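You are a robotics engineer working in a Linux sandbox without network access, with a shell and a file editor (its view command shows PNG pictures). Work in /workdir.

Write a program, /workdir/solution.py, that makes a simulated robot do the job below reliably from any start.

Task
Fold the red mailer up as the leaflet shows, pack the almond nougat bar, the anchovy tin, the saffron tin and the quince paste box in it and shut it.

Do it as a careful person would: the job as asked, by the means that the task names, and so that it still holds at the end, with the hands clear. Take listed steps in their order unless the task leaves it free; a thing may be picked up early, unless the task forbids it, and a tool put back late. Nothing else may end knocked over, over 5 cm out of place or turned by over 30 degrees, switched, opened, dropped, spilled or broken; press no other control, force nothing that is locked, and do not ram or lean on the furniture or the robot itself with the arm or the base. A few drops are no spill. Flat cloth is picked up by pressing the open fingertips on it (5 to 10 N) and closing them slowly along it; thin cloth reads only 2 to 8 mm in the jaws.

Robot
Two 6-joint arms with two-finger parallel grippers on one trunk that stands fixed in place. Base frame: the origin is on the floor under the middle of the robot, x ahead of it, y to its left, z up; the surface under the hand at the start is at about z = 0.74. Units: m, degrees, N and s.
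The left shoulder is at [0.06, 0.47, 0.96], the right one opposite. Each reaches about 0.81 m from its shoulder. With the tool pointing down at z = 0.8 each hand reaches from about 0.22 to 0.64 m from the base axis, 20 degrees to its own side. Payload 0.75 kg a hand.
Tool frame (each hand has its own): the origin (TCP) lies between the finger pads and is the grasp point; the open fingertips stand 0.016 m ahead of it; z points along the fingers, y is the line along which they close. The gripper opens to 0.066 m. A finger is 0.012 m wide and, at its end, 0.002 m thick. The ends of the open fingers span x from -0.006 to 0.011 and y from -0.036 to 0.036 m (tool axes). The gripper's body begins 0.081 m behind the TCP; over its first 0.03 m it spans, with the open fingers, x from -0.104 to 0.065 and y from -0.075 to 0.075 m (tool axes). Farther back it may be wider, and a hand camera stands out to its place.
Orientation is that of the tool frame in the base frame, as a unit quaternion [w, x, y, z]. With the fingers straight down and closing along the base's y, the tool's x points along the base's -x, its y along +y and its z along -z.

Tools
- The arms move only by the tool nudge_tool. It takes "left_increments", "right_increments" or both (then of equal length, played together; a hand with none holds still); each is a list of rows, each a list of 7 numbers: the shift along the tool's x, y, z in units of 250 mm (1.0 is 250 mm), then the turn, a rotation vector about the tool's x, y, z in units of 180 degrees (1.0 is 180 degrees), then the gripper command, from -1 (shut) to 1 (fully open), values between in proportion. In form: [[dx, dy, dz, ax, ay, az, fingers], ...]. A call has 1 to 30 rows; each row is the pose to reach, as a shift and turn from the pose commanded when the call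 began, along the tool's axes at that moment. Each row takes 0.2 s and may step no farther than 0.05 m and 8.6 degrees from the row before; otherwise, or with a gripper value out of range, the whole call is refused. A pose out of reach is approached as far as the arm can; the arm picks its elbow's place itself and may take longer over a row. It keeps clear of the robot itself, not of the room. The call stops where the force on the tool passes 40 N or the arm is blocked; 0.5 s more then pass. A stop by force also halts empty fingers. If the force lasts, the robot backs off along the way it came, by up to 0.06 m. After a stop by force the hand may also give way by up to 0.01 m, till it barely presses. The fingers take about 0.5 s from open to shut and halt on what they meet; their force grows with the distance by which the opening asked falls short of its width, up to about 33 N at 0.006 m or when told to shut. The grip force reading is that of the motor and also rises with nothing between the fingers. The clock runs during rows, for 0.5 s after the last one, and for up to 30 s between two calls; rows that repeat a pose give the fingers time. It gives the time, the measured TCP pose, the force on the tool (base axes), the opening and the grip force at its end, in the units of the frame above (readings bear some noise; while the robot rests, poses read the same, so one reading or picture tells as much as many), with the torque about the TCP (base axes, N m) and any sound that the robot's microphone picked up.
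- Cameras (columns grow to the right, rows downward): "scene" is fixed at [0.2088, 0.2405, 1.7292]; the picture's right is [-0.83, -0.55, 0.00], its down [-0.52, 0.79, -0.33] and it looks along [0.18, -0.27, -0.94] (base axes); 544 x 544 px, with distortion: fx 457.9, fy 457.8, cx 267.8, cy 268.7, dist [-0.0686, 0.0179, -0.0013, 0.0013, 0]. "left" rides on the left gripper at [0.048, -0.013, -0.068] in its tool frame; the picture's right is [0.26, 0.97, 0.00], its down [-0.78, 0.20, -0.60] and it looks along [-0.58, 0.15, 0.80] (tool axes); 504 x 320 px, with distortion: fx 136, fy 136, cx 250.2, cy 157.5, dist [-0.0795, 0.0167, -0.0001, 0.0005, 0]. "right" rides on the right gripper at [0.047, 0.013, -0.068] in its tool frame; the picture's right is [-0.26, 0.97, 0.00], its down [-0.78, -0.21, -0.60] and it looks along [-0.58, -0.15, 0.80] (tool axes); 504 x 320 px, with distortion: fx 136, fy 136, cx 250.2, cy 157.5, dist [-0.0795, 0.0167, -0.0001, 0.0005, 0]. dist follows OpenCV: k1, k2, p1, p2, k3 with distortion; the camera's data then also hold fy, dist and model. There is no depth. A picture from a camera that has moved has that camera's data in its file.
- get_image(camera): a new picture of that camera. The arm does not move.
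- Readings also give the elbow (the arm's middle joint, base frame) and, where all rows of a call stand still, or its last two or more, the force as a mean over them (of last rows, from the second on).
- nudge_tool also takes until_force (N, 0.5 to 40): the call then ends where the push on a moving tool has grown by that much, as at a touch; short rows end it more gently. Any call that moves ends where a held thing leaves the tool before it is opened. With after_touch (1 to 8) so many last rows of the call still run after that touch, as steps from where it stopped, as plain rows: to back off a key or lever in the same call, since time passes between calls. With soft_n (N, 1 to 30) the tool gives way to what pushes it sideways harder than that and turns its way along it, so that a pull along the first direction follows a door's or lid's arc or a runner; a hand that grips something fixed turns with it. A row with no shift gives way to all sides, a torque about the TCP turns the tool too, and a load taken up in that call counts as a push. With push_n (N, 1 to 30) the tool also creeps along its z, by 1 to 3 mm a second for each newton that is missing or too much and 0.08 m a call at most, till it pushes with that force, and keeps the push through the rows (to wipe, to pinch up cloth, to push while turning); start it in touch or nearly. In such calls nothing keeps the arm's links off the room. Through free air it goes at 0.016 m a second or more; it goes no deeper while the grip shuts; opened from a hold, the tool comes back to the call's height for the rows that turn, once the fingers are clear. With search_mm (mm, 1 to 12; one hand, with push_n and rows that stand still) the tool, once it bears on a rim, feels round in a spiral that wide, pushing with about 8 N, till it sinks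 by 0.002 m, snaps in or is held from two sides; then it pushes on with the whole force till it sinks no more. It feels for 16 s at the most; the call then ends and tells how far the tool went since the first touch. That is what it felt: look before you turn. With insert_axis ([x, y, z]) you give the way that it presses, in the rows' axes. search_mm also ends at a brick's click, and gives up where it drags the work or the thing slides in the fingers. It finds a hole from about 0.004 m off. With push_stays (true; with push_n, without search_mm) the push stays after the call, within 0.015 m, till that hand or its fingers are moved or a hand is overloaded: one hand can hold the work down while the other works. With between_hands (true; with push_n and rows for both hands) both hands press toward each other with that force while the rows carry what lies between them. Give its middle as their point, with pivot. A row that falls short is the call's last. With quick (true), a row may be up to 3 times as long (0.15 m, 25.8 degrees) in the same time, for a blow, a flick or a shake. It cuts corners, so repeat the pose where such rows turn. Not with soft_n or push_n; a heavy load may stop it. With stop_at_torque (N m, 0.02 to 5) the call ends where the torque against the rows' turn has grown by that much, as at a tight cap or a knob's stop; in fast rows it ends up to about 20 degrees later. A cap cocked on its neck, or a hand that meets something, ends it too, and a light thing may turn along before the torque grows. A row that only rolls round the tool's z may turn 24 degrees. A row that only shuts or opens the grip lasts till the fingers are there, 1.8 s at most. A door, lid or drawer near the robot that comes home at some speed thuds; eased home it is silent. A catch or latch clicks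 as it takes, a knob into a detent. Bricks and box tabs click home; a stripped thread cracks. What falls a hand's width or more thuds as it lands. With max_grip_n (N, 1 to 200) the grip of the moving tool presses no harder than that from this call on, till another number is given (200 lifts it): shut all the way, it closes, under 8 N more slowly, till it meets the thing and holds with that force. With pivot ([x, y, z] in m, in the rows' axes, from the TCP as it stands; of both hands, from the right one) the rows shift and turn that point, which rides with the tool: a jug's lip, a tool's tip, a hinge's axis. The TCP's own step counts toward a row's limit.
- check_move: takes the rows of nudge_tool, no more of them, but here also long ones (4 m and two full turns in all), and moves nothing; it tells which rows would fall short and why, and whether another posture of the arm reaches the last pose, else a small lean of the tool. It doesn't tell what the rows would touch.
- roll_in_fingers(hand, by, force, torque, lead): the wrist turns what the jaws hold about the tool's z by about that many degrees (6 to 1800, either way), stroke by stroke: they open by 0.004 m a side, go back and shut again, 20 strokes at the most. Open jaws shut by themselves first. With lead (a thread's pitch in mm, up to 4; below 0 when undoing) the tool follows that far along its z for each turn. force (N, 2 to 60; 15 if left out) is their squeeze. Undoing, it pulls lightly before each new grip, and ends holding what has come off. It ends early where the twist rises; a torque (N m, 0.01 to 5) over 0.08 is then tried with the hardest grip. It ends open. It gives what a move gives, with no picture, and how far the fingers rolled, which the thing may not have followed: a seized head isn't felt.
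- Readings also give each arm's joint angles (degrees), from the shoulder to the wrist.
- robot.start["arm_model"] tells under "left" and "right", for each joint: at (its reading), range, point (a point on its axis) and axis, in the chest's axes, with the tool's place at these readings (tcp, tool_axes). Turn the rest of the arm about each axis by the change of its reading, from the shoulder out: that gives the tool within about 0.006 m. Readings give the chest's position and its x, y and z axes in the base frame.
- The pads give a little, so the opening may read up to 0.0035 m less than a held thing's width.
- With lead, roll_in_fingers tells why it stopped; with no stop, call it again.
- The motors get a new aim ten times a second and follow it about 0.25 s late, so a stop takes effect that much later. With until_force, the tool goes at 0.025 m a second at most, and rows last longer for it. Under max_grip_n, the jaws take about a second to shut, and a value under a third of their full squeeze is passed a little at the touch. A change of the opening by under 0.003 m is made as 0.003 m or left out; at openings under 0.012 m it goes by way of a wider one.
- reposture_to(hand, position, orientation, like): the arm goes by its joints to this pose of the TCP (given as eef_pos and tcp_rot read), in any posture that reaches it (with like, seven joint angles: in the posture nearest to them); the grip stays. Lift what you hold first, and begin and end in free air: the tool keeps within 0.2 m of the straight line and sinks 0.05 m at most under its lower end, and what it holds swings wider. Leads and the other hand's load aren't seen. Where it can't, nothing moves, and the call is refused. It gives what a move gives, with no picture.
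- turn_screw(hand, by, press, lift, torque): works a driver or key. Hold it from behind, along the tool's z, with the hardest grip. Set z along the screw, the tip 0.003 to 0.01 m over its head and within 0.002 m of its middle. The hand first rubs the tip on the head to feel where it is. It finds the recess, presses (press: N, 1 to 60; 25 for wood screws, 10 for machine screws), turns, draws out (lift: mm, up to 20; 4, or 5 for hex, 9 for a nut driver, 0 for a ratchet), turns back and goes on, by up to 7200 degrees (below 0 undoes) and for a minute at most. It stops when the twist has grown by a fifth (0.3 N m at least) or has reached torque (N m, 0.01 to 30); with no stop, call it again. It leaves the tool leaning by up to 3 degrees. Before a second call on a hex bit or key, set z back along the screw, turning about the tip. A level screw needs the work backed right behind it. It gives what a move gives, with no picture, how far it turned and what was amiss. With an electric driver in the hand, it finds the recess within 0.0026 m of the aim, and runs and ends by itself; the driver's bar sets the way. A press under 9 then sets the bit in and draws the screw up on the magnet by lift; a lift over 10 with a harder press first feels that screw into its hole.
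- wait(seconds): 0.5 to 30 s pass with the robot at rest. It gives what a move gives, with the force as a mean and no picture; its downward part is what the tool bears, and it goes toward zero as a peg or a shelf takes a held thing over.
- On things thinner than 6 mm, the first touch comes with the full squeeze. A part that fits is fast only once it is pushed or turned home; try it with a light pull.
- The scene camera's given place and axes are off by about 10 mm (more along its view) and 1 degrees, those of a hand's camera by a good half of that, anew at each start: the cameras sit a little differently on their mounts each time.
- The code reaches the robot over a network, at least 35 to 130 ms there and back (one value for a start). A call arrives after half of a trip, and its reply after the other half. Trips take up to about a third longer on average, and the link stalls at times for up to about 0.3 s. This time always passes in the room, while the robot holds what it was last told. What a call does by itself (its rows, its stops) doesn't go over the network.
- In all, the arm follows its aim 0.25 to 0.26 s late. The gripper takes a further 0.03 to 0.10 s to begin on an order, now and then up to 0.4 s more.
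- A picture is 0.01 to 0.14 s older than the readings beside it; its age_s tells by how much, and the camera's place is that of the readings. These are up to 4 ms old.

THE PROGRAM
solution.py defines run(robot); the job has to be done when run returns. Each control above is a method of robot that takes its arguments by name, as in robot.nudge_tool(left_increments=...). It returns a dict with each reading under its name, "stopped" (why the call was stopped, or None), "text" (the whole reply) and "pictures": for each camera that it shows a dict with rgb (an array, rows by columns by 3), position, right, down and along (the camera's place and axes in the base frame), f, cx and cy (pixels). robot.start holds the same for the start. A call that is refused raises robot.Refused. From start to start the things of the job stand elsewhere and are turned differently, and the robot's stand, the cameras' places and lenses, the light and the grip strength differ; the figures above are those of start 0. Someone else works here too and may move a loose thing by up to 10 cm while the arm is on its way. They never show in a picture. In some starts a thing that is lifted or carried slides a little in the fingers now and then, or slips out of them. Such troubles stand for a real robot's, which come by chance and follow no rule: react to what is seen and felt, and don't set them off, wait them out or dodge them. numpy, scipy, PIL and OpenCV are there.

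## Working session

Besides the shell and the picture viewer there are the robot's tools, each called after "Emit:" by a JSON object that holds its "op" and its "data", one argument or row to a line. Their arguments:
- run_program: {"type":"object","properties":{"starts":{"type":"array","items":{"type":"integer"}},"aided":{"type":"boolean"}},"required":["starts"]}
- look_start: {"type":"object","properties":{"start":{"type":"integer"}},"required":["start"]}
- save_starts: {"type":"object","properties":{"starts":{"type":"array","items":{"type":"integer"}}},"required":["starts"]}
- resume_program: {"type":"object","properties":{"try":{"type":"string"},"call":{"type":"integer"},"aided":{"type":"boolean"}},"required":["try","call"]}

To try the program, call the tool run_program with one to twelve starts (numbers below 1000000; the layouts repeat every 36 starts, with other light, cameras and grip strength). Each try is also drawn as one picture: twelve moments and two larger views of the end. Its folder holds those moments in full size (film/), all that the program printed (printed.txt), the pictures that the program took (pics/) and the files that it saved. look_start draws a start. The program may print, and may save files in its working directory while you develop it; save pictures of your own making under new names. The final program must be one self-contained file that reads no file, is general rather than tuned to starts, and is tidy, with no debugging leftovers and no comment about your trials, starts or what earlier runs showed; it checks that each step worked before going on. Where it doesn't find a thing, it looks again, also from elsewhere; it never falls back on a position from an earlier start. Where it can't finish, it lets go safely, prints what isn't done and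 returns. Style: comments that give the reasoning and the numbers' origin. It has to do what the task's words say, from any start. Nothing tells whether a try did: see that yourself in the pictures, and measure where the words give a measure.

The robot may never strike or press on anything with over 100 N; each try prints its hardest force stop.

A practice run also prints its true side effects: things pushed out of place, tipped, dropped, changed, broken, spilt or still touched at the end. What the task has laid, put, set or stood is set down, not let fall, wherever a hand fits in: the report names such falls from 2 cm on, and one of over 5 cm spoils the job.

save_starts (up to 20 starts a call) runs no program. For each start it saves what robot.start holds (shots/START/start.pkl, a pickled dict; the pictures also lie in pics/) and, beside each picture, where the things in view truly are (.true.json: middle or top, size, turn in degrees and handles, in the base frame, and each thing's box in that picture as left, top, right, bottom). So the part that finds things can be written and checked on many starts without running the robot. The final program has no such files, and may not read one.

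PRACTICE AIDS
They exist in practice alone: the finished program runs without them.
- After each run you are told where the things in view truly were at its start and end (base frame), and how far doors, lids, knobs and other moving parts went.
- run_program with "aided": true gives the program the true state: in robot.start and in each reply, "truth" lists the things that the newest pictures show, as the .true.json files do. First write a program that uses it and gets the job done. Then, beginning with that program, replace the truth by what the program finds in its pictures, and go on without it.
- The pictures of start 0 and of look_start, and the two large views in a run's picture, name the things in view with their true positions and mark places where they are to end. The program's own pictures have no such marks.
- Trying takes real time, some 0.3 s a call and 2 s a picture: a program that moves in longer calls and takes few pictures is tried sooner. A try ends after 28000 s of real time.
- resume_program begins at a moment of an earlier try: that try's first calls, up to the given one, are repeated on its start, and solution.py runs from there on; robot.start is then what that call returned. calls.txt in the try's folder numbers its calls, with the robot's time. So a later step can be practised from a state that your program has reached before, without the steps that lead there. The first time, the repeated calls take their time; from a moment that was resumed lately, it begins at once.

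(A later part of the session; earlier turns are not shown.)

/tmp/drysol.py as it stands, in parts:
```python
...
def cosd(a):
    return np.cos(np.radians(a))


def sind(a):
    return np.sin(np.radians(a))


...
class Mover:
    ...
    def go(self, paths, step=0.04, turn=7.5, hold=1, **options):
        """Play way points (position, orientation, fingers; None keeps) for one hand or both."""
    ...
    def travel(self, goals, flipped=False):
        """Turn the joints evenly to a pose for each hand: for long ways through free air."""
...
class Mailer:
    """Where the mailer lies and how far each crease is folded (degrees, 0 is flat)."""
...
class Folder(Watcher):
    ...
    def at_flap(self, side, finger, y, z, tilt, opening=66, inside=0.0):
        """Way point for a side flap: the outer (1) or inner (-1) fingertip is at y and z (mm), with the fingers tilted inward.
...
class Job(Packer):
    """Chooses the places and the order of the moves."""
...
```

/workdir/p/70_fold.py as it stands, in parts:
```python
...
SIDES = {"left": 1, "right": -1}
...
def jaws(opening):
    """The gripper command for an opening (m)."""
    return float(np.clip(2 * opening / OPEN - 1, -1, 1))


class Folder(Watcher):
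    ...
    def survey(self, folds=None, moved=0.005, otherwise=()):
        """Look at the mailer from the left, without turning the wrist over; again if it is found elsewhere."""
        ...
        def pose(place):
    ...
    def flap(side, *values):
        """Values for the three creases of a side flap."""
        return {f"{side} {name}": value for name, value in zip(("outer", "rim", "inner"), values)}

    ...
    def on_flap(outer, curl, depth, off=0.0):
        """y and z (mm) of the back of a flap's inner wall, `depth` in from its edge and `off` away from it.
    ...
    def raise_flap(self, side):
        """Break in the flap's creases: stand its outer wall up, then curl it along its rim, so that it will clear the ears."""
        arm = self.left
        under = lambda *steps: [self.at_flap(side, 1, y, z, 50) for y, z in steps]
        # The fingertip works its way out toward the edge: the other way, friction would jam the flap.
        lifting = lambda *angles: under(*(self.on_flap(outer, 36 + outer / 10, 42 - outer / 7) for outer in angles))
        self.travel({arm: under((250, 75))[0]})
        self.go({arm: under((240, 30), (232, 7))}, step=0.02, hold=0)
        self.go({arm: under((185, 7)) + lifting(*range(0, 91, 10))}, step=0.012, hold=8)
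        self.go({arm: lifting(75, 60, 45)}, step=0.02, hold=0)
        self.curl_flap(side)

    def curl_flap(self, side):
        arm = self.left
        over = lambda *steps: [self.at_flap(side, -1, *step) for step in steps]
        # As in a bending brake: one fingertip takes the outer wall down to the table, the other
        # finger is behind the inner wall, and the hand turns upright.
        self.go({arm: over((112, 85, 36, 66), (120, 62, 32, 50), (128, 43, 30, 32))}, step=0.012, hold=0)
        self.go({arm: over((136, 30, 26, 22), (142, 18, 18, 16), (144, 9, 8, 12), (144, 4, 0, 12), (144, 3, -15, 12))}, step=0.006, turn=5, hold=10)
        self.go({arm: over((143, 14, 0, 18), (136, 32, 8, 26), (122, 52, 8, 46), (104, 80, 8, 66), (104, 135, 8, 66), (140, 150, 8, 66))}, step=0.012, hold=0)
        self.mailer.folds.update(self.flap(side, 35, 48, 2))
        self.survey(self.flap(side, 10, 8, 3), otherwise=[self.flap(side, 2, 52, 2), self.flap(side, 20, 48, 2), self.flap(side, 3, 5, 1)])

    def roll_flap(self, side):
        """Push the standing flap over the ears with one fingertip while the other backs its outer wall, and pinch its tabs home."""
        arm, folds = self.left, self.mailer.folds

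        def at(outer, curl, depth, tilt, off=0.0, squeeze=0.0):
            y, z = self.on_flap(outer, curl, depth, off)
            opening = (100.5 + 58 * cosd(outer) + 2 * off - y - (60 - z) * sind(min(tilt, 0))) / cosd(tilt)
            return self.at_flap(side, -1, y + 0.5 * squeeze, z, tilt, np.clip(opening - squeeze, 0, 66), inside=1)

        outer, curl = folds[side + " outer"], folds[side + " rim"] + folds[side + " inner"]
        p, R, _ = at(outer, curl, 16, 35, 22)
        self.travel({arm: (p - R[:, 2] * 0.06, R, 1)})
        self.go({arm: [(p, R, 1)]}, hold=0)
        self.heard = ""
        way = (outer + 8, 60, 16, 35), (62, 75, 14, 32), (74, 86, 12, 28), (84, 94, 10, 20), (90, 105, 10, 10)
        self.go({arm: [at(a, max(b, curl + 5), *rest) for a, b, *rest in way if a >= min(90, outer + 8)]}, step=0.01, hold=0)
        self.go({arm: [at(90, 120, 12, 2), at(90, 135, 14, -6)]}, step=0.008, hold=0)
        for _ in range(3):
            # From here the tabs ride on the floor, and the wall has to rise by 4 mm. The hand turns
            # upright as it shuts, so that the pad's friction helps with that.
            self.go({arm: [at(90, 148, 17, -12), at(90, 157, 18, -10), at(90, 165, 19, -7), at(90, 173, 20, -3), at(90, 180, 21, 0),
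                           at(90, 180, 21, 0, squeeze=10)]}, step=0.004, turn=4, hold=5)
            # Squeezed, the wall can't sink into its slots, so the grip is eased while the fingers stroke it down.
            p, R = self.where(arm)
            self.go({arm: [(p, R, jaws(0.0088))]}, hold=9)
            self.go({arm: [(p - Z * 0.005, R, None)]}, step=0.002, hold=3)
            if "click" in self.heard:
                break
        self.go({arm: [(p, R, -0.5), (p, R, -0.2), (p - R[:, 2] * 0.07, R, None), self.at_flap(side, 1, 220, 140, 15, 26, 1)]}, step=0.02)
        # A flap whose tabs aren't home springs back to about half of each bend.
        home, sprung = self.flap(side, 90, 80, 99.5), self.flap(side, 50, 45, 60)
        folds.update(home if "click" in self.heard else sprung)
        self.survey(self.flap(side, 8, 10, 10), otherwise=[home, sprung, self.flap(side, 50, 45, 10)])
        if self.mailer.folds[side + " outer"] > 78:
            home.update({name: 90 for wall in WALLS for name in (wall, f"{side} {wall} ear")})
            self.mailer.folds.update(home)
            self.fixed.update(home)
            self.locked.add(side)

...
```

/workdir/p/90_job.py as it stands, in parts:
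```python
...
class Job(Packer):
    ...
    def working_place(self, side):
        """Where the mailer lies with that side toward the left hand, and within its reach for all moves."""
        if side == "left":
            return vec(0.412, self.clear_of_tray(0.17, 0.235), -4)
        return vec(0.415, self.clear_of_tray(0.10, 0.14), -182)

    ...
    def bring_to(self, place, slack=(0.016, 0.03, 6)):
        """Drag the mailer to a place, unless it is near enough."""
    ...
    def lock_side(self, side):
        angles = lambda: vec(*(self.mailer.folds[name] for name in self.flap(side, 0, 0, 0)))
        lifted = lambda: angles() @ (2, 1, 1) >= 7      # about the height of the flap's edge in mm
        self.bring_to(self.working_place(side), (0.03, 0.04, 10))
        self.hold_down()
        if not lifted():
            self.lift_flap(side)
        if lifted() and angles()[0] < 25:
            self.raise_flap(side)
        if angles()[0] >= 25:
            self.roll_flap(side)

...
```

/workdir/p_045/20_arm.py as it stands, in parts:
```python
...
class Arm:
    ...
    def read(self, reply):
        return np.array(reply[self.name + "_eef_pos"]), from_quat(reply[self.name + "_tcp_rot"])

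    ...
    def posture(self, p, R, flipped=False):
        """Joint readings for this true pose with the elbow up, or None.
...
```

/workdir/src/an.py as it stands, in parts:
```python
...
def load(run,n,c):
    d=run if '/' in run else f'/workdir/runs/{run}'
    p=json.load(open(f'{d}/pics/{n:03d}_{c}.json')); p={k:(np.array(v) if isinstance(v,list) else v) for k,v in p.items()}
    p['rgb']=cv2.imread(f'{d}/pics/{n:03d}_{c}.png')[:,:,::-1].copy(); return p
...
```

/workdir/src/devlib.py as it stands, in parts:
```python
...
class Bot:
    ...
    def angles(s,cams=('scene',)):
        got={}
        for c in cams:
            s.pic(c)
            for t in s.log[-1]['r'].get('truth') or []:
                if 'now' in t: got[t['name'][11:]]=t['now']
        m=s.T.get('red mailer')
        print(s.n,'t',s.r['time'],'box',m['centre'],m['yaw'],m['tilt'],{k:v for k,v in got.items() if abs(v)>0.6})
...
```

```bash
cd /workdir && cat > /tmp/j5.py <<'E'
import pickle,glob,types,numpy as np
S=types.ModuleType('S'); exec(''.join(open(f).read() for f in sorted(glob.glob('/workdir/p/*.py'))),S.__dict__)
class R: start=pickle.load(open('/workdir/shots/10/start.pkl','rb'))
b=S.Job(R)
for lean in (1,):
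  for y in(.17,.21,.25,.28,.30):
    print(y,end=' ')
    for x in(.39,.41,.43,.45):
        b.mailer=S.Mailer(x,y,-4); o=[]
        for tilt in(-12,0):
            p,Rm,_=b.at_flap('left',-1,85,25,tilt,15,lean); q=b.left.posture(p,Rm); o.append(np.degrees(q[3:5]).round().astype(int).tolist())
        print(x,o,end='  ')
    print()
E
python3 /tmp/j5.py; sed -n 1,135p p/20_arm.py
```

```text
0.17 0.39 [[-41, 35], [-36, 19]]  0.41 [[-40, 36], [-32, 20]]  0.43 [[-38, 36], [-29, 21]]  0.45 [[-37, 37], [-26, 23]]  
0.21 0.39 [[-45, 31], [-38, 16]]  0.41 [[-43, 31], [-33, 16]]  0.43 [[-42, 32], [-29, 18]]  0.45 [[-40, 33], [-25, 19]]  
0.25 0.39 [[-50, 27], [-39, 12]]  0.41 [[-48, 27], [-32, 13]]  0.43 [[-45, 28], [-27, 14]]  0.45 [[-43, 29], [-22, 16]]  
0.28 0.39 [[-54, 24], [-37, 9]]  0.41 [[-51, 24], [-29, 11]]  0.43 [[-48, 25], [-23, 12]]  0.45 [[-45, 26], [-18, 14]]  
0.3 0.39 [[-57, 22], [-33, 8]]  0.41 [[-53, 23], [-24, 9]]  0.43 [[-50, 23], [-18, 11]]  0.45 [[-46, 24], [-14, 13]]  


# ---------------------------------------------------------------- arms

JOINTS = [0, 1, 3, 4, 5, 6]     # the readings list a seventh joint that never turns
TIP = vec(0.0025, 0, 0.016)     # middle of the shut fingertips, tool axes
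STIFFNESS = vec(50, 230, 200, 70, 37, 10)   # N m per radian, estimated from how far the joints give


class Arm:
    """Kinematics of one arm, and the errors of its readings.

    `errors` holds the 6 joints' zero offsets, the shift (3) and tilt (2) of the arm's foot,
    and the shift (3) and turn (3) of the hand camera on its mount."""

    def __init__(self, start, name):
        model, chest = start["arm_model"][name], np.array(start["chest position"])
        self.name = name
        self.zero = np.radians(np.array(model["at"])[JOINTS])
        self.limits = np.radians(np.array(model["range"])[JOINTS])
        self.points = np.array(model["point"])[JOINTS] + chest
        self.axes = np.array([unit(model["axis"][i]) for i in JOINTS])
        self.tcp = np.array(model["tcp"]) + chest
        self.tool = squared_up(np.array(model["tool_axes"]).T)
        self.shoulder = self.points[1]
        self.errors = np.zeros(17)
        self.aim = self.joints(start)       # the readings that the arm is meant to have
        self.way = np.zeros(6)              # which way each joint last turned, -1 to 1
        self.commanded = self.read(start)   # the pose that nudge_tool's rows start from
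        self.fingers = 1.0
        (p, R), view = self.commanded, View(start["pictures"][name])
        self.mount = R.T @ (view.eye - p), R.T @ view.R

    def read(self, reply):
        return np.array(reply[self.name + "_eef_pos"]), from_quat(reply[self.name + "_tcp_rot"])

    def chain(self, q):
        """TCP position and orientation, and a point and the axis of each joint."""
        R, t, points, axes = np.eye(3), np.zeros(3), [], []
        for point, axis, angle in zip(self.points, self.axes, q - self.zero):
            points.append(R @ point + t)
            axes.append(R @ axis)
            R = R @ rotation(axis * angle)
            t = points[-1] - R @ point
        return R @ self.tcp + t, R @ self.tool, np.array(points), np.array(axes)

    def solve(self, p, R, q):
        """Joint angles near q that give this pose, or None."""
        for _ in range(80):
            at, turned, points, axes = self.chain(q)
            miss = np.r_[p - at, 0.3 * rotvec(R @ turned.T)]
            if np.linalg.norm(miss) < 2e-5:
                return q
            J = np.vstack([np.cross(axes, at - points).T, 0.3 * axes.T])
            step = J.T @ np.linalg.solve(J @ J.T + 1e-6 * np.eye(6), miss)
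            q = q + step * min(1, 0.3 / np.abs(step).max())
        return None

    def joints(self, reply):
        """Joint angles, refined by the TCP reading, which has more digits."""
        q = np.radians(np.array(reply[self.name + "_joint angles"])[JOINTS])
        refined = self.solve(*self.read(reply), q)
        return q if refined is None else refined

    def pose(self, q, errors=None):
        """True TCP pose at these joint readings."""
        e = self.errors if errors is None else errors
        (p, R), tilt = self.chain(q + e[:6])[:2], rotation(vec(*e[9:11], 0))
        return self.points[0] + tilt @ (p - self.points[0]) + e[6:9], tilt @ R

    def camera(self, q, errors=None):
        """True place and axes of the hand camera at these joint readings."""
        e = self.errors if errors is None else errors
        p, R = self.pose(q, e)
        return p + R @ (self.mount[0] + e[11:14]), R @ rotation(e[14:]) @ self.mount[1]

    def reach(self, p, R, q):
        """Joint readings near q at which the TCP truly has this pose, or None."""
        e, untilt = self.errors, rotation(-vec(*self.errors[9:11], 0))
        q = self.solve(self.points[0] + untilt @ (p - e[6:9] - self.points[0]), untilt @ R, q + e[:6])
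        if q is None:
            return None
        q = q - e[:6]
        return q if ((q > self.limits[:, 0] + 0.03) & (q < self.limits[:, 1] - 0.02)).all() else None

    def command(self, q, way):
        """What to ask of the joints so that they come to rest at q, turning that way.

        They trail by their friction, which grows with the load, and droop under the links'
        weight. The figures are a fit to readings of free moves."""
        p, R, points, axes = self.chain(q)
        links = ((points[1] + points[2]) / 2, 7.8, 1), ((points[2] + points[4]) / 2, 10.8, 2), (p - 0.12 * R[:, 2], 9.8, 5)
        load = np.array([sum(-weight * np.cross(axes[i], middle - points[i])[2] for middle, weight, last in links if i <= last)
                         for i in range(6)])
        friction = vec(0.26, 0.09, 0.31, 0.12, 0.08, 0.31) + vec(0, 0.07, 0.02, 0, 0.1, 0) * np.abs(load)
        return q + np.radians(way * friction - vec(0, 0.13, 0.12, 0.5, 0.4, 0) * load)

    def pressing(self, p, R, force, point=TIP):
        """The pose to aim for so that the soft joints press with this force (N) at the pose given."""
        if not np.any(force):
            return p, R
        q = self.reach(p, R, self.aim)
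        if q is None:
            raise Failed(f"the {self.name} hand can't reach {p.round(3)}")
        at, turned, points, axes = self.chain(q)
        return self.pose(q + np.cross(axes, at + turned @ point - points) @ force / STIFFNESS)

    def posture(self, p, R, flipped=False):
        """Joint readings for this true pose with the elbow up, or None.

        Flipped, the forearm is rolled over, which shifts the wrist's range of roll by half a turn."""
        wrist = p - 0.2 * R[:, 2] - self.shoulder
        q = np.radians(vec(0, 20, 90, 0, 60, 0))
        _, seed, points, axes = self.chain(q)
        ahead, rolls = points[4] - self.shoulder, np.sign(axes[5] @ seed[:, 2])
        q[0] = axes[0, 2] * (np.arctan2(wrist[1], wrist[0]) - np.arctan2(ahead[1], ahead[0]))
        turn = self.chain(q)[1].T @ R
        q[5] = rolls * np.arctan2(turn[1, 0] - turn[0, 1], turn[0, 0] + turn[1, 1])
        q = self.solve(p, R, q)
        if q is None:
            return None
        if q[4] > 0 if flipped else q[4] < 0 and np.cos(q[3]) < 0:
            q = q * vec(1, 1, 1, 1, -1, 1) + vec(0, 0, 0, np.pi, 0, np.pi)
        return self.reach(p, R, (q + np.pi) % (2 * np.pi) - np.pi)

    def within_reach(self, p, R):
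        """Whether a pose leaves shoulder and wrist some travel and the elbow bent: stretched out, the force reads far too high."""
        q = self.posture(p, R)
        return q is not None and q[1] < self.limits[1, 1] - 0.045 and q[2] > 0.5 and abs(q[5]) < 2.9

    def natural(self, p, tilt, roll=0.0, lean=0.0):
        """Orientation with the fingers tilted away from the shoulder, as reaches farthest."""
        out = unit((p - self.shoulder) * vec(1, 1, 0))
        side = np.cross(Z, out)
        return about(out, lean) @ tool_frame(out * sind(tilt) - Z * cosd(tilt), side) @ about(Z, roll)
```

Emit:
{"op": "resume_program", "data": {
  "try": "050_start82",
  "call": 195,
  "aided": true
}}

```text
start 82: the program ran to its end; ended at 492 s after 43 calls; force stops 0; side effects: parcel right inner is still touched; picture: runs/051_start82/film.png
truly, at the start (base frame, m): red mailer middle [0.341, 0.226, 0.741], turned -85.0 degrees; almond nougat bar middle [0.558, -0.086, 0.752], turned -60.0 degrees; red mailer inside top [0.345, 0.226, 0.743], turned -85.0 degrees; anchovy tin middle [0.49, -0.125, 0.752], turned -60.0 degrees; saffron tin middle [0.383, -0.139, 0.752], turned 30.0 degrees; quince paste box middle [0.424, -0.211, 0.752], turned 30.0 degrees; black treats tray middle [0.473, -0.135, 0.746], turned -60.0 degrees; red mailer right inner wall middle [0.357, 0.035, 0.741], turned to 0.0 degrees (shut 90.0, open 0.0); red mailer front wall middle [0.254, 0.218, 0.741], turned to 0.0 degrees (shut 90.0, open 0.0); red mailer right outer wall middle [0.352, 0.099, 0.741], turned to -0.0 degrees (shut 90.0, open 0.0); red mailer right front ear middle [0.265, 0.098, 0.741], turned to -0.0 degrees (shut 90.0, open 0.0); red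 mailer right wall top middle [0.355, 0.066, 0.741], turned to 0.0 degrees (shut 90.0, open 0.0); red mailer back wall middle [0.429, 0.233, 0.741], turned to -0.0 degrees (shut 90.0, open 0.0); red mailer right back ear middle [0.438, 0.112, 0.741], turned to 0.0 degrees (shut 90.0, open 0.0); red mailer left front ear middle [0.245, 0.339, 0.741], turned to -0.0 degrees (shut 90.0, open 0.0); red mailer left outer wall middle [0.33, 0.353, 0.741], turned to -0.0 degrees (shut 90.0, open 0.0)
truly, at the end (base frame, m): red mailer middle [0.434, 0.25, 0.742], turned -95.0 degrees; almond nougat bar middle [0.558, -0.086, 0.752], turned -60.0 degrees; red mailer inside top [0.437, 0.249, 0.743], turned -95.0 degrees; anchovy tin middle [0.49, -0.125, 0.752], turned -60.0 degrees; saffron tin middle [0.383, -0.139, 0.752], turned 30.0 degrees; quince paste box middle [0.424, -0.211, 0.752], turned 30.0 degrees; red mailer right inner wall middle [0.417, 0.059, 0.741], turned to 0.1 degrees (shut 90.0, open 0.0); red mailer right wall top middle [0.42, 0.09, 0.741], turned to -0.1 degrees (shut 90.0, open 0.0); red mailer right outer wall middle [0.423, 0.122, 0.742], turned to -0.0 degrees (shut 90.0, open 0.0); red mailer right front ear middle [0.358, 0.135, 0.769], turned to -10.0 degrees (shut 90.0, open 0.0); red mailer right back ear middle [0.489, 0.124, 0.769], turned to -11.6 degrees (shut 90.0, open 0.0); red mailer left wall top middle [0.442, 0.344, 0.801], turned to 69.8 degrees (shut 90.0, open 0.0); red mailer right lid wing middle [0.491, 0.136, 0.858], turned to 0.1 degrees (shut 90.0, open 0.0); red mailer left lid wing middle [0.51, 0.352, 0.858], turned to 0.0 degrees (shut 90.0, open 0.0); red mailer left front ear middle [0.407, 0.347, 0.771],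 turned to 89.5 degrees (shut 90.0, open 0.0); red mailer left outer wall middle [0.442, 0.348, 0.771], turned to 89.7 degrees (shut 90.0, open 0.0)
truly, parts that move: red mailer right inner wall turns from 90 (shut) to 0 (open) degrees: 0 at the start, 0 to 1.3 on the way, 0.1 at the end; red mailer front wall turns from 90 (shut) to 0 (open) degrees: 0 at the start, 0 to 87.3 on the way, 86 at the end; red mailer right outer wall turns from 90 (shut) to 0 (open) degrees: -0 at the start, -0 to 6.4 on the way, -0 at the end; red mailer right front ear turns from 90 (shut) to 0 (open) degrees: -0 at the start, -10.2 to -0 on the way, -10 at the end; red mailer right wall top turns from 90 (shut) to 0 (open) degrees: 0 at the start, -0.2 to 2.2 on the way, -0.1 at the end; red mailer back wall turns from 90 (shut) to 0 (open) degrees: -0 at the start, -0 to -0 on the way, -0 at the end; red mailer right back ear turns from 90 (shut) to 0 (open) degrees: 0 at the start, -11.7 to 0 on the way, -11.6 at the end; red mailer left front ear turns from 90 (shut) to 0 (open) degrees: -0 at the start, -0 to 131.1 on the way, 89.5 at the end
```

Emit:
{"op": "resume_program", "data": {
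  "try": "050_start82",
  "call": 195,
  "aided": true
}}

```text
start 82: the program ran to its end; ended at 466 s after 25 calls; force stops 1, the hardest at 40 N; side effects: parcel left roll is still touched; parcel left inner is still touched; picture: runs/052_start82/film.png
truly, at the start (base frame, m): red mailer middle [0.341, 0.226, 0.741], turned -85.0 degrees; almond nougat bar middle [0.558, -0.086, 0.752], turned -60.0 degrees; red mailer inside top [0.345, 0.226, 0.743], turned -85.0 degrees; anchovy tin middle [0.49, -0.125, 0.752], turned -60.0 degrees; saffron tin middle [0.383, -0.139, 0.752], turned 30.0 degrees; quince paste box middle [0.424, -0.211, 0.752], turned 30.0 degrees; black treats tray middle [0.473, -0.135, 0.746], turned -60.0 degrees; red mailer right inner wall middle [0.357, 0.035, 0.741], turned to 0.0 degrees (shut 90.0, open 0.0); red mailer front wall middle [0.254, 0.218, 0.741], turned to 0.0 degrees (shut 90.0, open 0.0); red mailer right outer wall middle [0.352, 0.099, 0.741], turned to -0.0 degrees (shut 90.0, open 0.0); red mailer right front ear middle [0.265, 0.098, 0.741], turned to -0.0 degrees (shut 90.0, open 0.0); red mailer right wall top middle [0.355, 0.066, 0.741], turned to 0.0 degrees (shut 90.0, open 0.0); red mailer back wall middle [0.429, 0.233, 0.741], turned to -0.0 degrees (shut 90.0, open 0.0); red mailer right back ear middle [0.438, 0.112, 0.741], turned to 0.0 degrees (shut 90.0, open 0.0); red mailer left front ear middle [0.245, 0.339, 0.741], turned to -0.0 degrees (shut 90.0, open 0.0); red mailer left outer wall middle [0.33, 0.353, 0.741], turned to -0.0 degrees (shut 90.0, open 0.0)
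truly, at the end (base frame, m): red mailer middle [0.432, 0.248, 0.741], turned -95.0 degrees; almond nougat bar middle [0.558, -0.086, 0.752], turned -60.0 degrees; red mailer inside top [0.436, 0.248, 0.743], turned -95.0 degrees; anchovy tin middle [0.49, -0.125, 0.752], turned -60.0 degrees; saffron tin middle [0.383, -0.139, 0.752], turned 30.0 degrees; quince paste box middle [0.424, -0.211, 0.752], turned 30.0 degrees; red mailer right inner wall middle [0.417, 0.057, 0.741], turned to 0.2 degrees (shut 90.0, open 0.0); red mailer left inner wall middle [0.438, 0.329, 0.803], turned to 7.1 degrees (shut 90.0, open 0.0); red mailer left wall top middle [0.441, 0.36, 0.798], turned to 91.8 degrees (shut 90.0, open 0.0); red mailer right wall top middle [0.419, 0.089, 0.742], turned to -0.2 degrees (shut 90.0, open 0.0); red mailer left outer wall middle [0.441, 0.355, 0.769], turned to 72.5 degrees (shut 90.0, open 0.0); red mailer left front ear middle [0.404, 0.345, 0.772], turned to 91.3 degrees (shut 90.0, open 0.0); red mailer right outer wall middle [0.422, 0.121, 0.742], turned to 0.0 degrees (shut 90.0, open 0.0); red mailer left back ear middle [0.474, 0.339, 0.771], turned to 92.2 degrees (shut 90.0, open 0.0); red mailer left lid wing middle [0.507, 0.351, 0.858], turned to 0.0 degrees (shut 90.0, open 0.0); red mailer right front ear middle [0.356, 0.133, 0.769], turned to -10.0 degrees (shut 90.0, open 0.0)
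truly, parts that move: red mailer right inner wall turns from 90 (shut) to 0 (open) degrees: 0 at the start, 0 to 0.2 on the way, 0.2 at the end; red mailer front wall turns from 90 (shut) to 0 (open) degrees: 0 at the start, 0 to 0 on the way, 0 at the end; red mailer right outer wall turns from 90 (shut) to 0 (open) degrees: -0 at the start, -0 to -0 on the way, 0 at the end; red mailer right front ear turns from 90 (shut) to 0 (open) degrees: -0 at the start, -10 to -0 on the way, -10 at the end; red mailer right wall top turns from 90 (shut) to 0 (open) degrees: 0 at the start, -0.2 to 0 on the way, -0.2 at the end; red mailer back wall turns from 90 (shut) to 0 (open) degrees: -0 at the start, -0 to -0 on the way, -0 at the end; red mailer right back ear turns from 90 (shut) to 0 (open) degrees: 0 at the start, -11.7 to 0 on the way, -11.6 at the end; red mailer left front ear turns from 90 (shut) to 0 (open) degrees: -0 at the start, -0 to 91.3 on the way, 91.3 at the end
FAIL [('main', 1954), ('stepwise', 1941), ('roll_flap', 1289), ('go2', 1935), ('go', 258), ('play', 320)] Failed('stopped in row 2 (left hand): the force on the tool passed its limit at 40 N (the readings are from after the stop); the commanded pose is now the measured one')
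```

```bash
cd /workdir; for r in 051 052; do cut -c1-200 runs/${r}_start82/dev.txt; done
```

```text
variant 0 1798507708.2993438
 >195 roll_flap left 
   197 w 65 + [-11. 207.  61.] - [-24. 153.  96.] LO 42 LR 42 LI -1 back 93 front 84 LBE 92 LFE 91 [0.428, 0.249] -3.0  
   198 w 21 + [-14. 139.  79.] - [-18. 122.  90.] LO 54 LR 54 LI 1 back 93 front 84 LBE 92 LFE 91 [0.428, 0.249] -3.0  
   199 w 43 + [-10. 129.  66.] - [-18.  93.  87.] LO 64 LR 71 LI 4 back 93 front 84 LBE 92 LFE 91 [0.428, 0.249] -3.0  
   200 w 56 + [ -9. 117.  52.] - [-17.  68.  77.] LO 76 LR 81 LI 5 back 93 front 84 LBE 92 LFE 91 [0.428, 0.249] -3.0  
   201 w 59 + [-11. 109.  44.] - [-17.  53.  63.] LO 86 LR 88 LI 6 back 93 front 84 LBE 92 LFE 91 [0.428, 0.249] -3.0  
   202 w 54 + [-13. 101.  42.] - [-15.  48.  51.] LO 90 LR 85 LI 21 back 93 front 86 LBE 92 LFE 103 [0.428, 0.249] -3.0  
   203 w 48 + [-15. 100.  38.] - [-15.  53.  40.] LO 90 LR 90 LI 30 back 93 front 86 LBE 93 LFE 93 [0.428, 0.249] -3.0  
   204 w 43 + [-17. 101.  36.] - [-16.  59.  32.] LO 90 LR 98 LI 35 back 93 front 86 LBE 92 LFE 91 [0.428, 0.249] -3.0  
   205 w 38 + [-19. 104.  35.] - [-16.  67.  27.] LO 90 LR 99 LI 46 back 93 front 86 LBE 92 LFE 91 [0.428, 0.249] -3.0  
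   206 w 31 + [-18. 103.  32.] - [-16.  72.  27.] LO 90 LR 99 LI 53 back 93 front 86 LBE 92 LFE 91 [0.428, 0.249] -3.0  
  STOP 207 stopped in row 1 (left hand): the held thing left the tool; the commanded pose is now the 
   208 w 24 + [-18. 103.  31.] - [-17.  78.  29.] LO 89 LR 91 LI 69 back 93 front 86 LBE 89 LFE 89 [0.428, 0.249] -3.0  
   209 w 18 + [-15. 102.  31.] - [-15.  84.  30.] LO 89 LR 84 LI 83 back 93 front 86 LBE 89 LFE 89 [0.429, 0.249] -4.0  
   210 w 12 + [-14. 101.  32.] - [-14.  88.  32.] LO 89 LR 72 LI 102 back 93 front 86 LBE 90 LFE 90 [0.43, 0.249] -4.0  
   211 w 8 + [-14. 100.  33.] - [-14.  92.  33.] LO 90 LR 71 LI 109 back 93 front 86 LBE 90 LFE 90 [0.43, 0.249] -4.0  
   212 w 11 + [-12. 100.  37.] - [-12.  89.  38.] LO 90 LR 71 LI 104 back 93 front 86 LBE 90 LFE 90 [0.43, 0.249] -4.0 1 
   213 w 11 + [-10. 101.  35.] - [-10.  90.  35.] LO 90 LR 69 LI 106 back 93 front 86 LBE 90 LFE 90 [0.431, 0.249] -5.0  
   214 w 38 + [-15. 107.  39.] - [-12.  69.  32.] LO 88 LR 70 LI 76 back 93 front 86 LBE 89 LFE 89 [0.431, 0.249] -5.0  
   215 w 30 + [-15. 104.  35.] - [-13.  75.  30.] LO 90 LR 74 LI 79 back 93 front 86 LBE 92 LFE 91 [0.431, 0.249] -5.0  
   216 w 24 + [-13. 104.  33.] - [-12.  80.  31.] LO 88 LR 73 LI 86 back 93 front 86 LBE 89 LFE 89 [0.431, 0.249] -5.0  
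  STOP 217 stopped in row 1 (left hand): the held thing left the tool; the commanded pose is now the 
   218 w 15 + [-13. 102.  33.] - [-13.  87.  32.] LO 89 LR 76 LI 94 back 93 front 86 LBE 89 LFE 89 [0.431, 0.249] -4.0  
   219 w 10 + [-13. 101.  33.] - [-13.  91.  33.] LO 90 LR 70 LI 108 back 93 front 86 LBE 90 LFE 90 [0.431, 0.249] -4.0  
   220 w 8 + [-13. 100.  33.] - [-13.  92.  33.] LO 90 LR 71 LI 109 back 93 front 86 LBE 90 LFE 90 [0.431, 0.249] -4.0  
   221 w 11 + [-10. 101.  37.] - [-10.  90.  37.] LO 90 LR 71 LI 104 back 93 front 86 LBE 90 LFE 90 [0.432, 0.249] -5.0 1 
   222 w 11 + [-10. 101.  35.] - [-10.  90.  35.] LO 90 LR 70 LI 105 back 93 front 86 LBE 90 LFE 90 [0.432, 0.249] -5.0  
   223 w 38 + [-15. 105.  39.] - [-12.  67.  32.] LO 90 LR 70 LI 105 back 93 front 86 LBE 90 LFE 90 [0.432, 0.249] -5.0  
   224 w 29 + [-15. 104.  35.] - [-13.  75.  30.] LO 90 LR 69 LI 85 back 93 front 86 LBE 91 LFE 91 [0.432, 0.249] -5.0  
   225 w 24 + [-14. 102.  32.] - [-13.  78.  30.] LO 89 LR 75 LI 84 back 93 front 86 LBE 92 LFE 91 [0.432, 0.249] -5.0  
   226 w 15 + [-14. 101.  31.] - [-13.  86.  31.] LO 89 LR 75 LI 96 back 93 front 86 LBE 90 LFE 90 [0.432, 0.249] -5.0  
  STOP 227 stopped in row 1 (left hand): the held thing left the tool; the commanded pose is now the 
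   228 w 10 + [-13. 101.  32.] - [-13.  91.  32.] LO 90 LR 69 LI 109 back 93 front 86 LBE 90 LFE 90 [0.432, 0.249] -5.0  
   229 w 8 + [-14. 100.  33.] - [-14.  92.  33.] LO 90 LR 70 LI 110 back 93 front 86 LBE 90 LFE 90 [0.432, 0.249] -5.0  
   230 w 11 + [-12. 100.  38.] - [-12.  89.  38.] LO 90 LR 70 LI 105 back 93 front 86 LBE 90 LFE 90 [0.433, 0.249] -5.0 1 
   231 w 10 + [-10. 101.  33.] - [-10.  91.  33.] LO 90 LR 70 LI 107 back 93 front 86 LBE 90 LFE 90 [0.433, 0.25] -5.0  
   232 w 16 + [-10. 104.  39.] - [-10.  88.  39.] LO 90 LR 70 LI 107 back 93 front 86 LBE 90 LFE 90 [0.434, 0.25] -5.0  
   233 w 26 + [-11. 110.  38.] - [-11.  83.  39.] LO 90 LR 70 LI 107 back 93 front 86 LBE 90 LFE 90 [0.434, 0.25] -5.0  
   234 w 26 + [-35. 110. 103.] - [-35.  83. 103.] LO 90 LR 70 LI 107 back 93 front 86 LBE 90 LFE 90 [0.434, 0.25] -5.0  
   235 w 26 + [-14. 220. 146.] - [-16. 195. 152.] LO 90 LR 70 LI 107 back 93 front 86 LBE 90 LFE 90 [0.434, 0.25] -5.0  
  #238 survey box 0.434 0.250 -5 err -4 3 1 ag 0.74 LFE 90/92, LO 90/83, LR 70/47, RFE -10/-10, RBE -12/-13
{'left'} 1798508263.6915357
real 555 cpu 2
variant 1 1798508479.7657835
   197 w 65 + [-26. 165.  48.] - [-33. 112.  86.] LO 42 LR 40 LI -1 back 93 front 84 LBE 92 LFE 91 [0.428, 0.249] -3.0  
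   198 w 51 + [-29. 163.  36.] - [-34. 120.  63.] LO 42 LR 40 LI -1 back 93 front 84 LBE 92 LFE 91 [0.428, 0.249] -3.0  
   199 w 32 + [-31. 157.  28.] - [-34. 130.  43.] LO 39 LR 40 LI -1 back 93 front 84 LBE 92 LFE 91 [0.428, 0.249] -3.0  
   200 w 21 + [-32. 157.  21.] - [-33. 138.  31.] LO 33 LR 44 LI -1 back 93 front 84 LBE 92 LFE 91 [0.428, 0.249] -3.0  
   201 w 16 + [-33. 158.  13.] - [-34. 143.  18.] LO 18 LR 46 LI -0 back 93 front 84 LBE 92 LFE 91 [0.428, 0.249] -3.0  
   202 w 13 + [-33. 159.   7.] - [-34. 146.   9.] LO 7 LR 69 LI 1 back 93 front 84 LBE 92 LFE 91 [0.428, 0.249] -3.0  
   203 w 13 + [-33. 160.   5.] - [-33. 147.   5.] LO 1 LR 81 LI 2 back 93 front 84 LBE 92 LFE 91 [0.428, 0.249] -3.0  
   204 w 12 + [-34. 159.   7.] - [-33. 147.   4.] LO -0 LR 94 LI 5 back 93 front 84 LBE 92 LFE 91 [0.428, 0.249] -3.0  
   205 w 19 + [-32. 162.  13.] - [-33. 143.  13.] LO 11 LR 67 LI 4 back 93 front 84 LBE 92 LFE 91 [0.428, 0.249] -3.0  
   206 w 27 + [-33. 163.  27.] - [-34. 136.  31.] LO 18 LR 54 LI 2 back 93 front 84 LBE 92 LFE 91 [0.428, 0.249] -3.0  
   207 w 47 + [-32. 168.  45.] - [-33. 121.  52.] LO 18 LR 53 LI 1 back 93 front 84 LBE 92 LFE 91 [0.428, 0.249] -3.0  
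   208 w 66 + [-32. 169.  70.] - [-33. 104.  79.] LO 21 LR 53 LI 1 back 93 front 84 LBE 92 LFE 91 [0.428, 0.249] -3.0  
   209 w 66 + [-32. 169. 126.] - [-34. 104. 134.] LO 22 LR 53 LI 1 back 93 front 84 LBE 92 LFE 91 [0.428, 0.249] -3.0  
   210 w 66 + [-32. 205. 141.] - [-34. 140. 150.] LO 22 LR 53 LI 1 back 93 front 84 LBE 92 LFE 91 [0.428, 0.249] -3.0  
  #213 survey box 0.428 0.249 -3 err -3 4 0 ag 0.73 LFE 91/92, LR 53/54, RFE -10/-12, RBE -12/-13
 >213 roll_flap left 
   215 w 66 + [-12. 219.  40.] - [-25. 165.  76.] LO 24 LR 56 LI 2 back 93 front 84 LBE 92 LFE 91 [0.428, 0.249] -3.0  
   216 w 0 + [-18. 152.  77.] - [-18. 152.  77.] LO 31 LR 58 LI 1 back 93 front 84 LBE 92 LFE 91 [0.428, 0.249] -3.0  
   217 w 43 + [-10. 129.  66.] - [-17.  93.  87.] LO 61 LR 76 LI 4 back 93 front 84 LBE 92 LFE 91 [0.428, 0.249] -3.0  
   218 w 55 + [ -6. 129.  53.] - [-13.  80.  78.] LO 60 LR 90 LI 6 back 93 front 84 LBE 92 LFE 91 [0.429, 0.249] -4.0  
   219 w 59 + [ -1. 122.  56.] - [-7. 67. 75.] LO 66 LR 91 LI 7 back 93 front 84 LBE 92 LFE 91 [0.431, 0.249] -4.0  
  STOP 220 stopped in row 2 (left hand): the force on the tool passed its limit at 40 N (the readings
  FAILED 220 Failed('stopped in row 2 (left hand): the force on the tool passed its limit at 40 N (the readings are from after the stop); the commanded pose is now ['roll_flap:1289', 'go2:1935', 'go:2
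real 421 cpu 2
```

```bash
cd /workdir && python3 - <<'E'
s=open('p/70_fold.py').read()
a=s.index('        self.go({arm: lifting(75, 60, 45)}, step=0.02, hold=0)'); z=s.index('        self.go({arm: [(p, R, -0.5), (p, R, -0.2), (p - R[:, 2] * 0.07')
new='''        self.go({arm: lifting(75, 60, 45)}, step=0.02, hold=0)
        # As in a bending brake: one fingertip takes the outer wall down to the table, the other
        # finger is behind the inner wall, and the hand turns upright.
        self.go({arm: over((112, 85, 42, 66), (120, 62, 38, 50), (128, 43, 34, 32))}, step=0.012, hold=0)
        self.go({arm: over((136, 30, 28, 22), (142, 18, 18, 16), (144, 9, 8, 12), (144, 4, 0, 12), (144, 3, -15, 12))},
                step=0.006, turn=5, hold=10)
        self.go({arm: over((143, 14, 0, 18), (136, 32, 8, 26), (122, 52, 8, 46), (106, 80, 8, 66), (106, 125, 8, 66), (140, 145, 8, 66))},
                step=0.016, hold=0)
        self.mailer.folds.update(self.flap(side, 21, 52, 2))
        self.survey(self.flap(side, 8, 8, 3), otherwise=[self.flap(side, 2, 52, 2), self.flap(side, 45, 5, 0), self.flap(side, 2, 10, 2)])

    def roll_flap(self, side):
        """Push the curled flap over the ears with one fingertip while the other backs its outer wall, and pinch its tabs home."""
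        arm, folds = self.left, self.mailer.folds

        def at(outer, curl, depth, off=0.0, squeeze=0.0):
            # The hand turns upright as the inner wall comes down. The outer finger keeps well off
            # until it is lower than the rim; from then on its tip or its pad touches the outer wall.
            tilt = np.interp(outer + curl, (160, 178, 195, 210, 225, 238, 247, 270), (42, 32, 18, 5, -6, -12, -10, 0))
            y, z = self.on_flap(outer, curl, depth, off)
            by_tip = (1.3 - (y - 98.3) * sind(outer) + (z - 1.3) * cosd(outer)) / sind(outer + tilt)
            by_pad = (99.6 + 58 * cosd(outer) - y) * cosd(tilt) - (1.3 + 58 * sind(outer) - z) * sind(tilt)
            opening = max(by_tip, by_pad) + np.interp(outer + curl, (130, 150, 180), (66, 20, 1)) + 2 * off
            return self.at_flap(side, -1, y + squeeze / 2, z, tilt, np.clip(opening - squeeze, 0, 66), inside=1)

        outer, curl = folds[side + " outer"], folds[side + " rim"] + folds[side + " inner"]
        p, R, _ = at(outer, curl, 16, 22)
        self.travel({arm: (p + Z * 0.07 + self.mailer.axes @ Y * SIDES[side] * 0.02, R, 1)})
        self.go({arm: [(p, R, 1)]}, hold=0)
        self.heard = ""
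        way = (28, 56, 16), (38, 58, 16), (50, 64, 16), (62, 75, 14), (74, 86, 12), (84, 94, 10), (90, 105, 10), (90, 120, 12), (90, 135, 14)
        self.go({arm: [at(a, max(b, curl + 5), depth) for a, b, depth in way if a >= min(90, outer + 4)]}, step=0.01, hold=0)
        for eased in (0.0085, 0.0075, 0.0065):
            # From here the tabs ride on the floor, and the wall has to rise by 4 mm. As the hand
            # turns back upright, the pad's friction helps with that.
            self.go({arm: [at(90, 148, 17), at(90, 157, 18), at(90, 165, 19), at(90, 173, 20), at(90, 180, 21), at(90, 180, 21, squeeze=10)]},
                    step=0.004, turn=4, hold=5)
            # Squeezed, the wall can't sink into its slots, so the grip is eased while the fingers stroke it down.
            p, R = arm.pose(arm.aim)
            self.go({arm: [(p, R, jaws(eased))]}, hold=7)
            self.go({arm: [(p - R[:, 2] * 0 - Z * 0.016, R, None)]}, step=0.002, hold=3)
            if "click" in self.heard:
                break
            self.go({arm: [(p - Z * 0.008, R, jaws(0.016)), (p, R, None)]}, step=0.004, hold=0)
'''
s=s[:a]+new.replace('p - R[:, 2] * 0 - Z','p - Z')+s[z:]
s=s.replace('''        under = lambda *steps: [self.at_flap(side, 1, y, z, 50) for y, z in steps]
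''','''        under = lambda *steps: [self.at_flap(side, 1, y, z, 50) for y, z in steps]
        over = lambda *steps: [self.at_flap(side, -1, *step) for step in steps]
''')
s=s.replace('''self.go({arm: [(p, R, -0.5), (p, R, -0.2), (p - R[:, 2] * 0.07, R, None),''','''self.go({arm: [(None, None, -0.5), (None, None, -0.2), (p - R[:, 2] * 0.07, R, None),''')
s=s.replace('otherwise=[home, sprung, self.flap(side, 50, 45, 10)])','otherwise=[home, sprung, self.flap(side, 45, 50, 10), self.flap(side, 21, 52, 2)])')
open('p/70_fold.py','w').write(s)
s=open('p/90_job.py').read()
s=s.replace('''        if lifted() and angles()[0] < 25:
            self.raise_flap(side)
        if angles()[0] >= 25:
            self.roll_flap(side)''','''        if lifted() and not curled():
            self.raise_flap(side)
        if curled():
            self.roll_flap(side)''').replace('''in mm
        self.bring_to(self.working_place(side), (0.03''','''in mm
        curled = lambda: angles() @ (0, 1, 1) >= 36
        self.bring_to(self.working_place(side), (0.03''')
open('p/90_job.py','w').write(s)
E
sed -n '/def raise_flap/,/def open_lid/p' p/70_fold.py | head -24;  timeout 300 python3 dry.py -g 10 | grep -A19 "^raise_flap" | cut -c1-220; cat src/dev3.py | head -70
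```

```text
    def raise_flap(self, side):
        """Break in the flap's creases: stand its outer wall up, then curl it along its rim, so that it will clear the ears."""
        arm = self.left
        under = lambda *steps: [self.at_flap(side, 1, y, z, 50) for y, z in steps]
        over = lambda *steps: [self.at_flap(side, -1, *step) for step in steps]
        # The fingertip works its way out toward the edge: the other way, friction would jam the flap.
        lifting = lambda *angles: under(*(self.on_flap(outer, 36 + outer / 10, 42 - outer / 7) for outer in angles))
        self.travel({arm: under((250, 75))[0]})
        self.go({arm: under((240, 30), (232, 7))}, step=0.02, hold=0)
        self.go({arm: under((185, 7)) + lifting(*range(0, 91, 10))}, step=0.012, hold=8)
        self.go({arm: lifting(75, 60, 45)}, step=0.02, hold=0)
        # As in a bending brake: one fingertip takes the outer wall down to the table, the other
        # finger is behind the inner wall, and the hand turns upright.
        self.go({arm: over((112, 85, 42, 66), (120, 62, 38, 50), (128, 43, 34, 32))}, step=0.012, hold=0)
        self.go({arm: over((136, 30, 28, 22), (142, 18, 18, 16), (144, 9, 8, 12), (144, 4, 0, 12), (144, 3, -15, 12))},
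                step=0.006, turn=5, hold=10)
        self.go({arm: over((143, 14, 0, 18), (136, 32, 8, 26), (122, 52, 8, 46), (106, 80, 8, 66), (106, 125, 8, 66), (140, 145, 8, 66))},
                step=0.016, hold=0)
        self.mailer.folds.update(self.flap(side, 21, 52, 2))
        self.survey(self.flap(side, 8, 8, 3), otherwise=[self.flap(side, 2, 52, 2), self.flap(side, 45, 5, 0), self.flap(side, 2, 10, 2)])

    def roll_flap(self, side):
        """Push the curled flap over the ears with one fingertip while the other backs its outer wall, and pinch its tabs home."""
        arm, folds = self.left, self.mailer.folds
raise_flap ('left',)
  T ['lock_side:1708', 'raise_flap:1258'] left [-27, 28, 109, 45, 78, -65] 
    ['lock_side:1708', 'raise_flap:1259'] left [-25, 37, 111, 49, 69, -73] 
    ['lock_side:1708', 'raise_flap:1260'] left [-1, 16, 126, 63, 61, -60] f+/LI:-12
    ['lock_side:1708', 'raise_flap:1260'] left [-1, 16, 126, 63, 61, -60] 
    ['lock_side:1708', 'raise_flap:1261'] left [-13, 22, 121, 56, 66, -65] 
    ['lock_side:1708', 'raise_flap:1264'] left [-8, 25, 124, 52, 47, -62] 
    ['lock_side:1708', 'raise_flap:1265'] left [21, 23, 127, -38, 28, 47] f+/LR:0 f+/LI:3 f-/front:2 f-/LFE:2 d405/LW:5
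    ['lock_side:1708', 'raise_flap:1267'] left [1, 0, 122, 13, 48, -16] 
  T ['raise_flap:1270', 'survey:1006'] left [-10, -1, 128, 33, 57, -119] 
roll_flap ('left',)
  T ['lock_side:1710', 'roll_flap:1288'] left [-25, 23, 111, 49, 68, -70] 
    ['lock_side:1710', 'roll_flap:1289'] left [-22, 32, 115, 55, 59, -80] 
    ['lock_side:1710', 'roll_flap:1292'] left [28, 17, 129, -39, 19, 56] f-/LI:-1 f+/LI:-34 f+/LFE:1
    ['lock_side:1710', 'roll_flap:1296'] left [21, 16, 132, -21, 12, 32] f+/LFE:0 f-/LFE:-3
    ['lock_side:1710', 'roll_flap:1300'] left [21, 16, 132, -21, 12, 32] f+/LFE:4 f-/LFE:1
    ['lock_side:1710', 'roll_flap:1301'] left [21, 20, 132, -28, 9, 40] f-/LFE:1 f-/front:1 f+/LFE:5 f+/front:5
    ['lock_side:1710', 'roll_flap:1305'] left [-11, 2, 124, 31, 44, -43] f-/front:1 f-/LFE:5 f+/LO:3
  T ['roll_flap:1309', 'survey:1006'] left [-10, -1, 128, 33, 57, -119] 
drag (array([  0.415     ,   0.25227241, -19.        ]), array([   0.415     ,    0.25227241, -182.        ]), array([ 4.15000000e-01,  1.57272413e-01, -1.82000000e+02]))
--
raise_flap ('right',)
  T ['lock_side:1708', 'raise_flap:1258'] left [-11, 29, 105, 53, 71, -44] 
    ['lock_side:1708', 'raise_flap:1259'] left [-8, 39, 105, 57, 64, -51] 
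    ['lock_side:1708', 'raise_flap:1260'] left [14, 28, 105, 65, 56, -32] f+/RI:-6
    ['lock_side:1708', 'raise_flap:1260'] left [14, 28, 105, 65, 56, -32] 
    ['lock_side:1708', 'raise_flap:1261'] left [4, 29, 108, 61, 61, -39] 
    ['lock_side:1708', 'raise_flap:1264'] left [8, 32, 107, 48, 48, -30] 
    ['lock_side:1708', 'raise_flap:1265'] left [29, 38, 94, -17, 55, 38] f-/front:2 f-/RFE:2
    ['lock_side:1708', 'raise_flap:1267'] left [15, 16, 100, 9, 62, 9] 
  T ['raise_flap:1270', 'survey:1006'] left [6, 12, 109, 33, 53, -101] 
roll_flap ('right',)
  T ['lock_side:1710', 'roll_flap:1288'] left [-9, 23, 110, 46, 66, -38] 
    ['lock_side:1710', 'roll_flap:1289'] left [-6, 32, 111, 52, 57, -46] 
    ['lock_side:1710', 'roll_flap:1292'] left [34, 34, 93, -6, 55, 36] f-/RI:-2 f+/RI:-28 f+/RFE:-2
    ['lock_side:1710', 'roll_flap:1296'] left [30, 31, 99, 0, 49, 28] f+/RFE:-2 f-/RFE:-1
    ['lock_side:1710', 'roll_flap:1300'] left [30, 31, 99, 0, 49, 28] f+/RFE:2 f-/RFE:3
    ['lock_side:1710', 'roll_flap:1301'] left [30, 34, 99, 0, 46, 28] f+/RFE:5 f-/RFE:1
    ['lock_side:1710', 'roll_flap:1305'] left [7, 12, 106, 17, 60, -3] 
  T ['roll_flap:1309', 'survey:1006'] left [6, 13, 109, 33, 53, -101] 
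crease ('right wing',)
def dev_state(b):
    st={k:v for k,v in b.__dict__.items() if k not in('robot','reply','left','right','mailer','views','things')}
    st['dev_reply']={k:v for k,v in b.reply.items() if k not in('pictures','truth')}
    return dict(st=st,left=b.left.__dict__,right=b.right.__dict__,mailer=b.mailer.__dict__ if b.mailer else None,things={k:v.__dict__ for k,v in b.things.items()})
def dev_load(b,d):
    b.__dict__.update(d['st']); b.left.__dict__.update(d['left']); b.right.__dict__.update(d['right']); b.things={}
    if d['mailer']: b.mailer=Mailer(0,0,0); b.mailer.__dict__.update(d['mailer'])
    for k,v in d.get('things',{}).items(): b.things[k]=Thing.__new__(Thing); b.things[k].__dict__.update(v)
TN={'front':'front wall','back':'back wall','lid':'lid','tuck':'tuck flap'}
for sd in('left','right'):
    for k,v in(('front ear','front ear'),('back ear','back ear'),('wing','lid wing'),('outer','outer wall'),('rim','wall top'),('inner','inner wall')): TN[f'{sd} {k}']=f'{sd} {v}'
short=lambda n:''.join(w[0] for w in n.split()).upper() if ' ' in n else n
def truth(b,tag='',since=None):
    spy=b.robot; m=spy.T.get('red mailer'); since=spy.n-3 if since is None else since; out=[]; last=spy.__dict__.setdefault('last',{})
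    for k,n in TN.items():
        t=spy.T.get('red mailer '+n); e=b.mailer.folds[k]
        if t and spy.seen['red mailer '+n]>=since and (abs(t['now']-last.get(k,0))>1.5 or abs(e-t['now'])>6):
            out.append(f"{short(k)} {t['now']:.0f}/{e:.0f}"); last[k]=t['now']
    if m:
        d=b.mailer.place-vec(*m['centre'][:2],m['yaw']+90)
        say(f"  #{spy.n} {tag} box {m['centre'][0]:.3f} {m['centre'][1]:.3f} {(m['yaw']+90+270)%360-270:.0f}{' TILT %d'%m['tilt'] if m['tilt'] else ''} err {d[0]*1e3:.0f} {d[1]*1e3:.0f} {(d[2]+90)%180-90:.0f} ag {b.agreement:.2f}",', '.join(out))
def tip(b,arm,pt,tag=''):
    m=b.mailer; p,R=b.where(arm); p2,R2=arm.pose(arm.aim); o=m.point(0,0,0)
    say(f'  #{b.robot.n} {tag} at',(m.axes.T@(p+R@pt-o)/MM).round(1),'aim',(m.axes.T@(p2+R2@pt-o)/MM).round(1),'F',np.round(b.reply[arm.name+'_wrist_force']))
def peek(b,*cams):
    n=b.robot.n
    for c in cams: b.robot.get_image(camera=c)
    truth(b,'peek',n+1)
def ang(b,n): return b.robot.T['red mailer '+TN[n]]['now']
def _snapping(f):
    def g(b,*a,**k):
        b.robot.snap(); return f(b,*a,**k)
    return g
Mover.go=_snapping(Mover.go); Mover.travel=_snapping(Mover.travel)
SPY=[None]; DEPTH=[0]
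def _traced(cls,name,top):
    f=getattr(cls,name)
    def g(b,*a,**k):
        top_=top and DEPTH[0]==0
        if top_: b.robot.snap('step')
        say(f"{'#' if top_ else ' >'}{b.robot.n} {name}",*[x.__name__ if callable(x) else x.round(3).tolist() if isinstance(x,np.ndarray) else x for x in a if isinstance(x,(str,np.ndarray)) or callable(x)],f't={b.robot.t:.0f}' if top_ else '')
        DEPTH[0]+=1
        try: return f(b,*a,**k)
        except Exception as e:
            if DEPTH[0]==1: say('  FAILED',b.robot.n,repr(e)[:150],[f'{x.name}:{x.lineno}' for x in traceback.extract_tb(sys.exc_info()[2]) if x.name!='g'])
            raise
        finally: DEPTH[0]-=1
    g.__name__=name; setattr(cls,name,g)
for _n in('raise_wall','fold_in','lock_side','fold_tuck_flap','pack_in','close_up','recover','settle_in','look_over_table','finish'): _traced(Job,_n,True)
for _n in('drag','lift_ear','fold_wall','lift_flap','raise_flap','roll_flap','slide','put_back'): _traced(Job,_n,False)
def _look(f):
    def g(b,*a,**k):
        n=b.robot.n
        try: return f(b,*a,**k)
        finally: truth(b,sys._getframe(1).f_code.co_name,n+1)
    return g
Job.look=_look(Job.look)
def _search(f):
    def g(name,*a,**k):
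        r=f(name,*a,**k); t=SPY[0].T.get('black treats tray' if name=='tray' else name)
        say(f"  #{SPY[0].n} {name.split()[0]} {r.score:.2f} at {r.foot[0]:.3f} {r.foot[1]:.3f} {r.yaw:.0f}",'err',*((r.foot[:2]-t['centre'][:2])*1e3).round().astype(int) if t else '',f"{(r.yaw-t['yaw']-90*(name=='tray')+90)%180-90:.0f} z {t['foot_top_z']} tilt {t['tilt']}" if t else '')
        return r
    return g
search_plane=_search(search_plane)
def _errs(f):
    def g(b,seen):
        r=f(b,seen); b.dev_misfit=(len(seen),round(r,2)); return r
    return g
Job.fit_errors=_errs(Job.fit_errors)
def whole(b):
```

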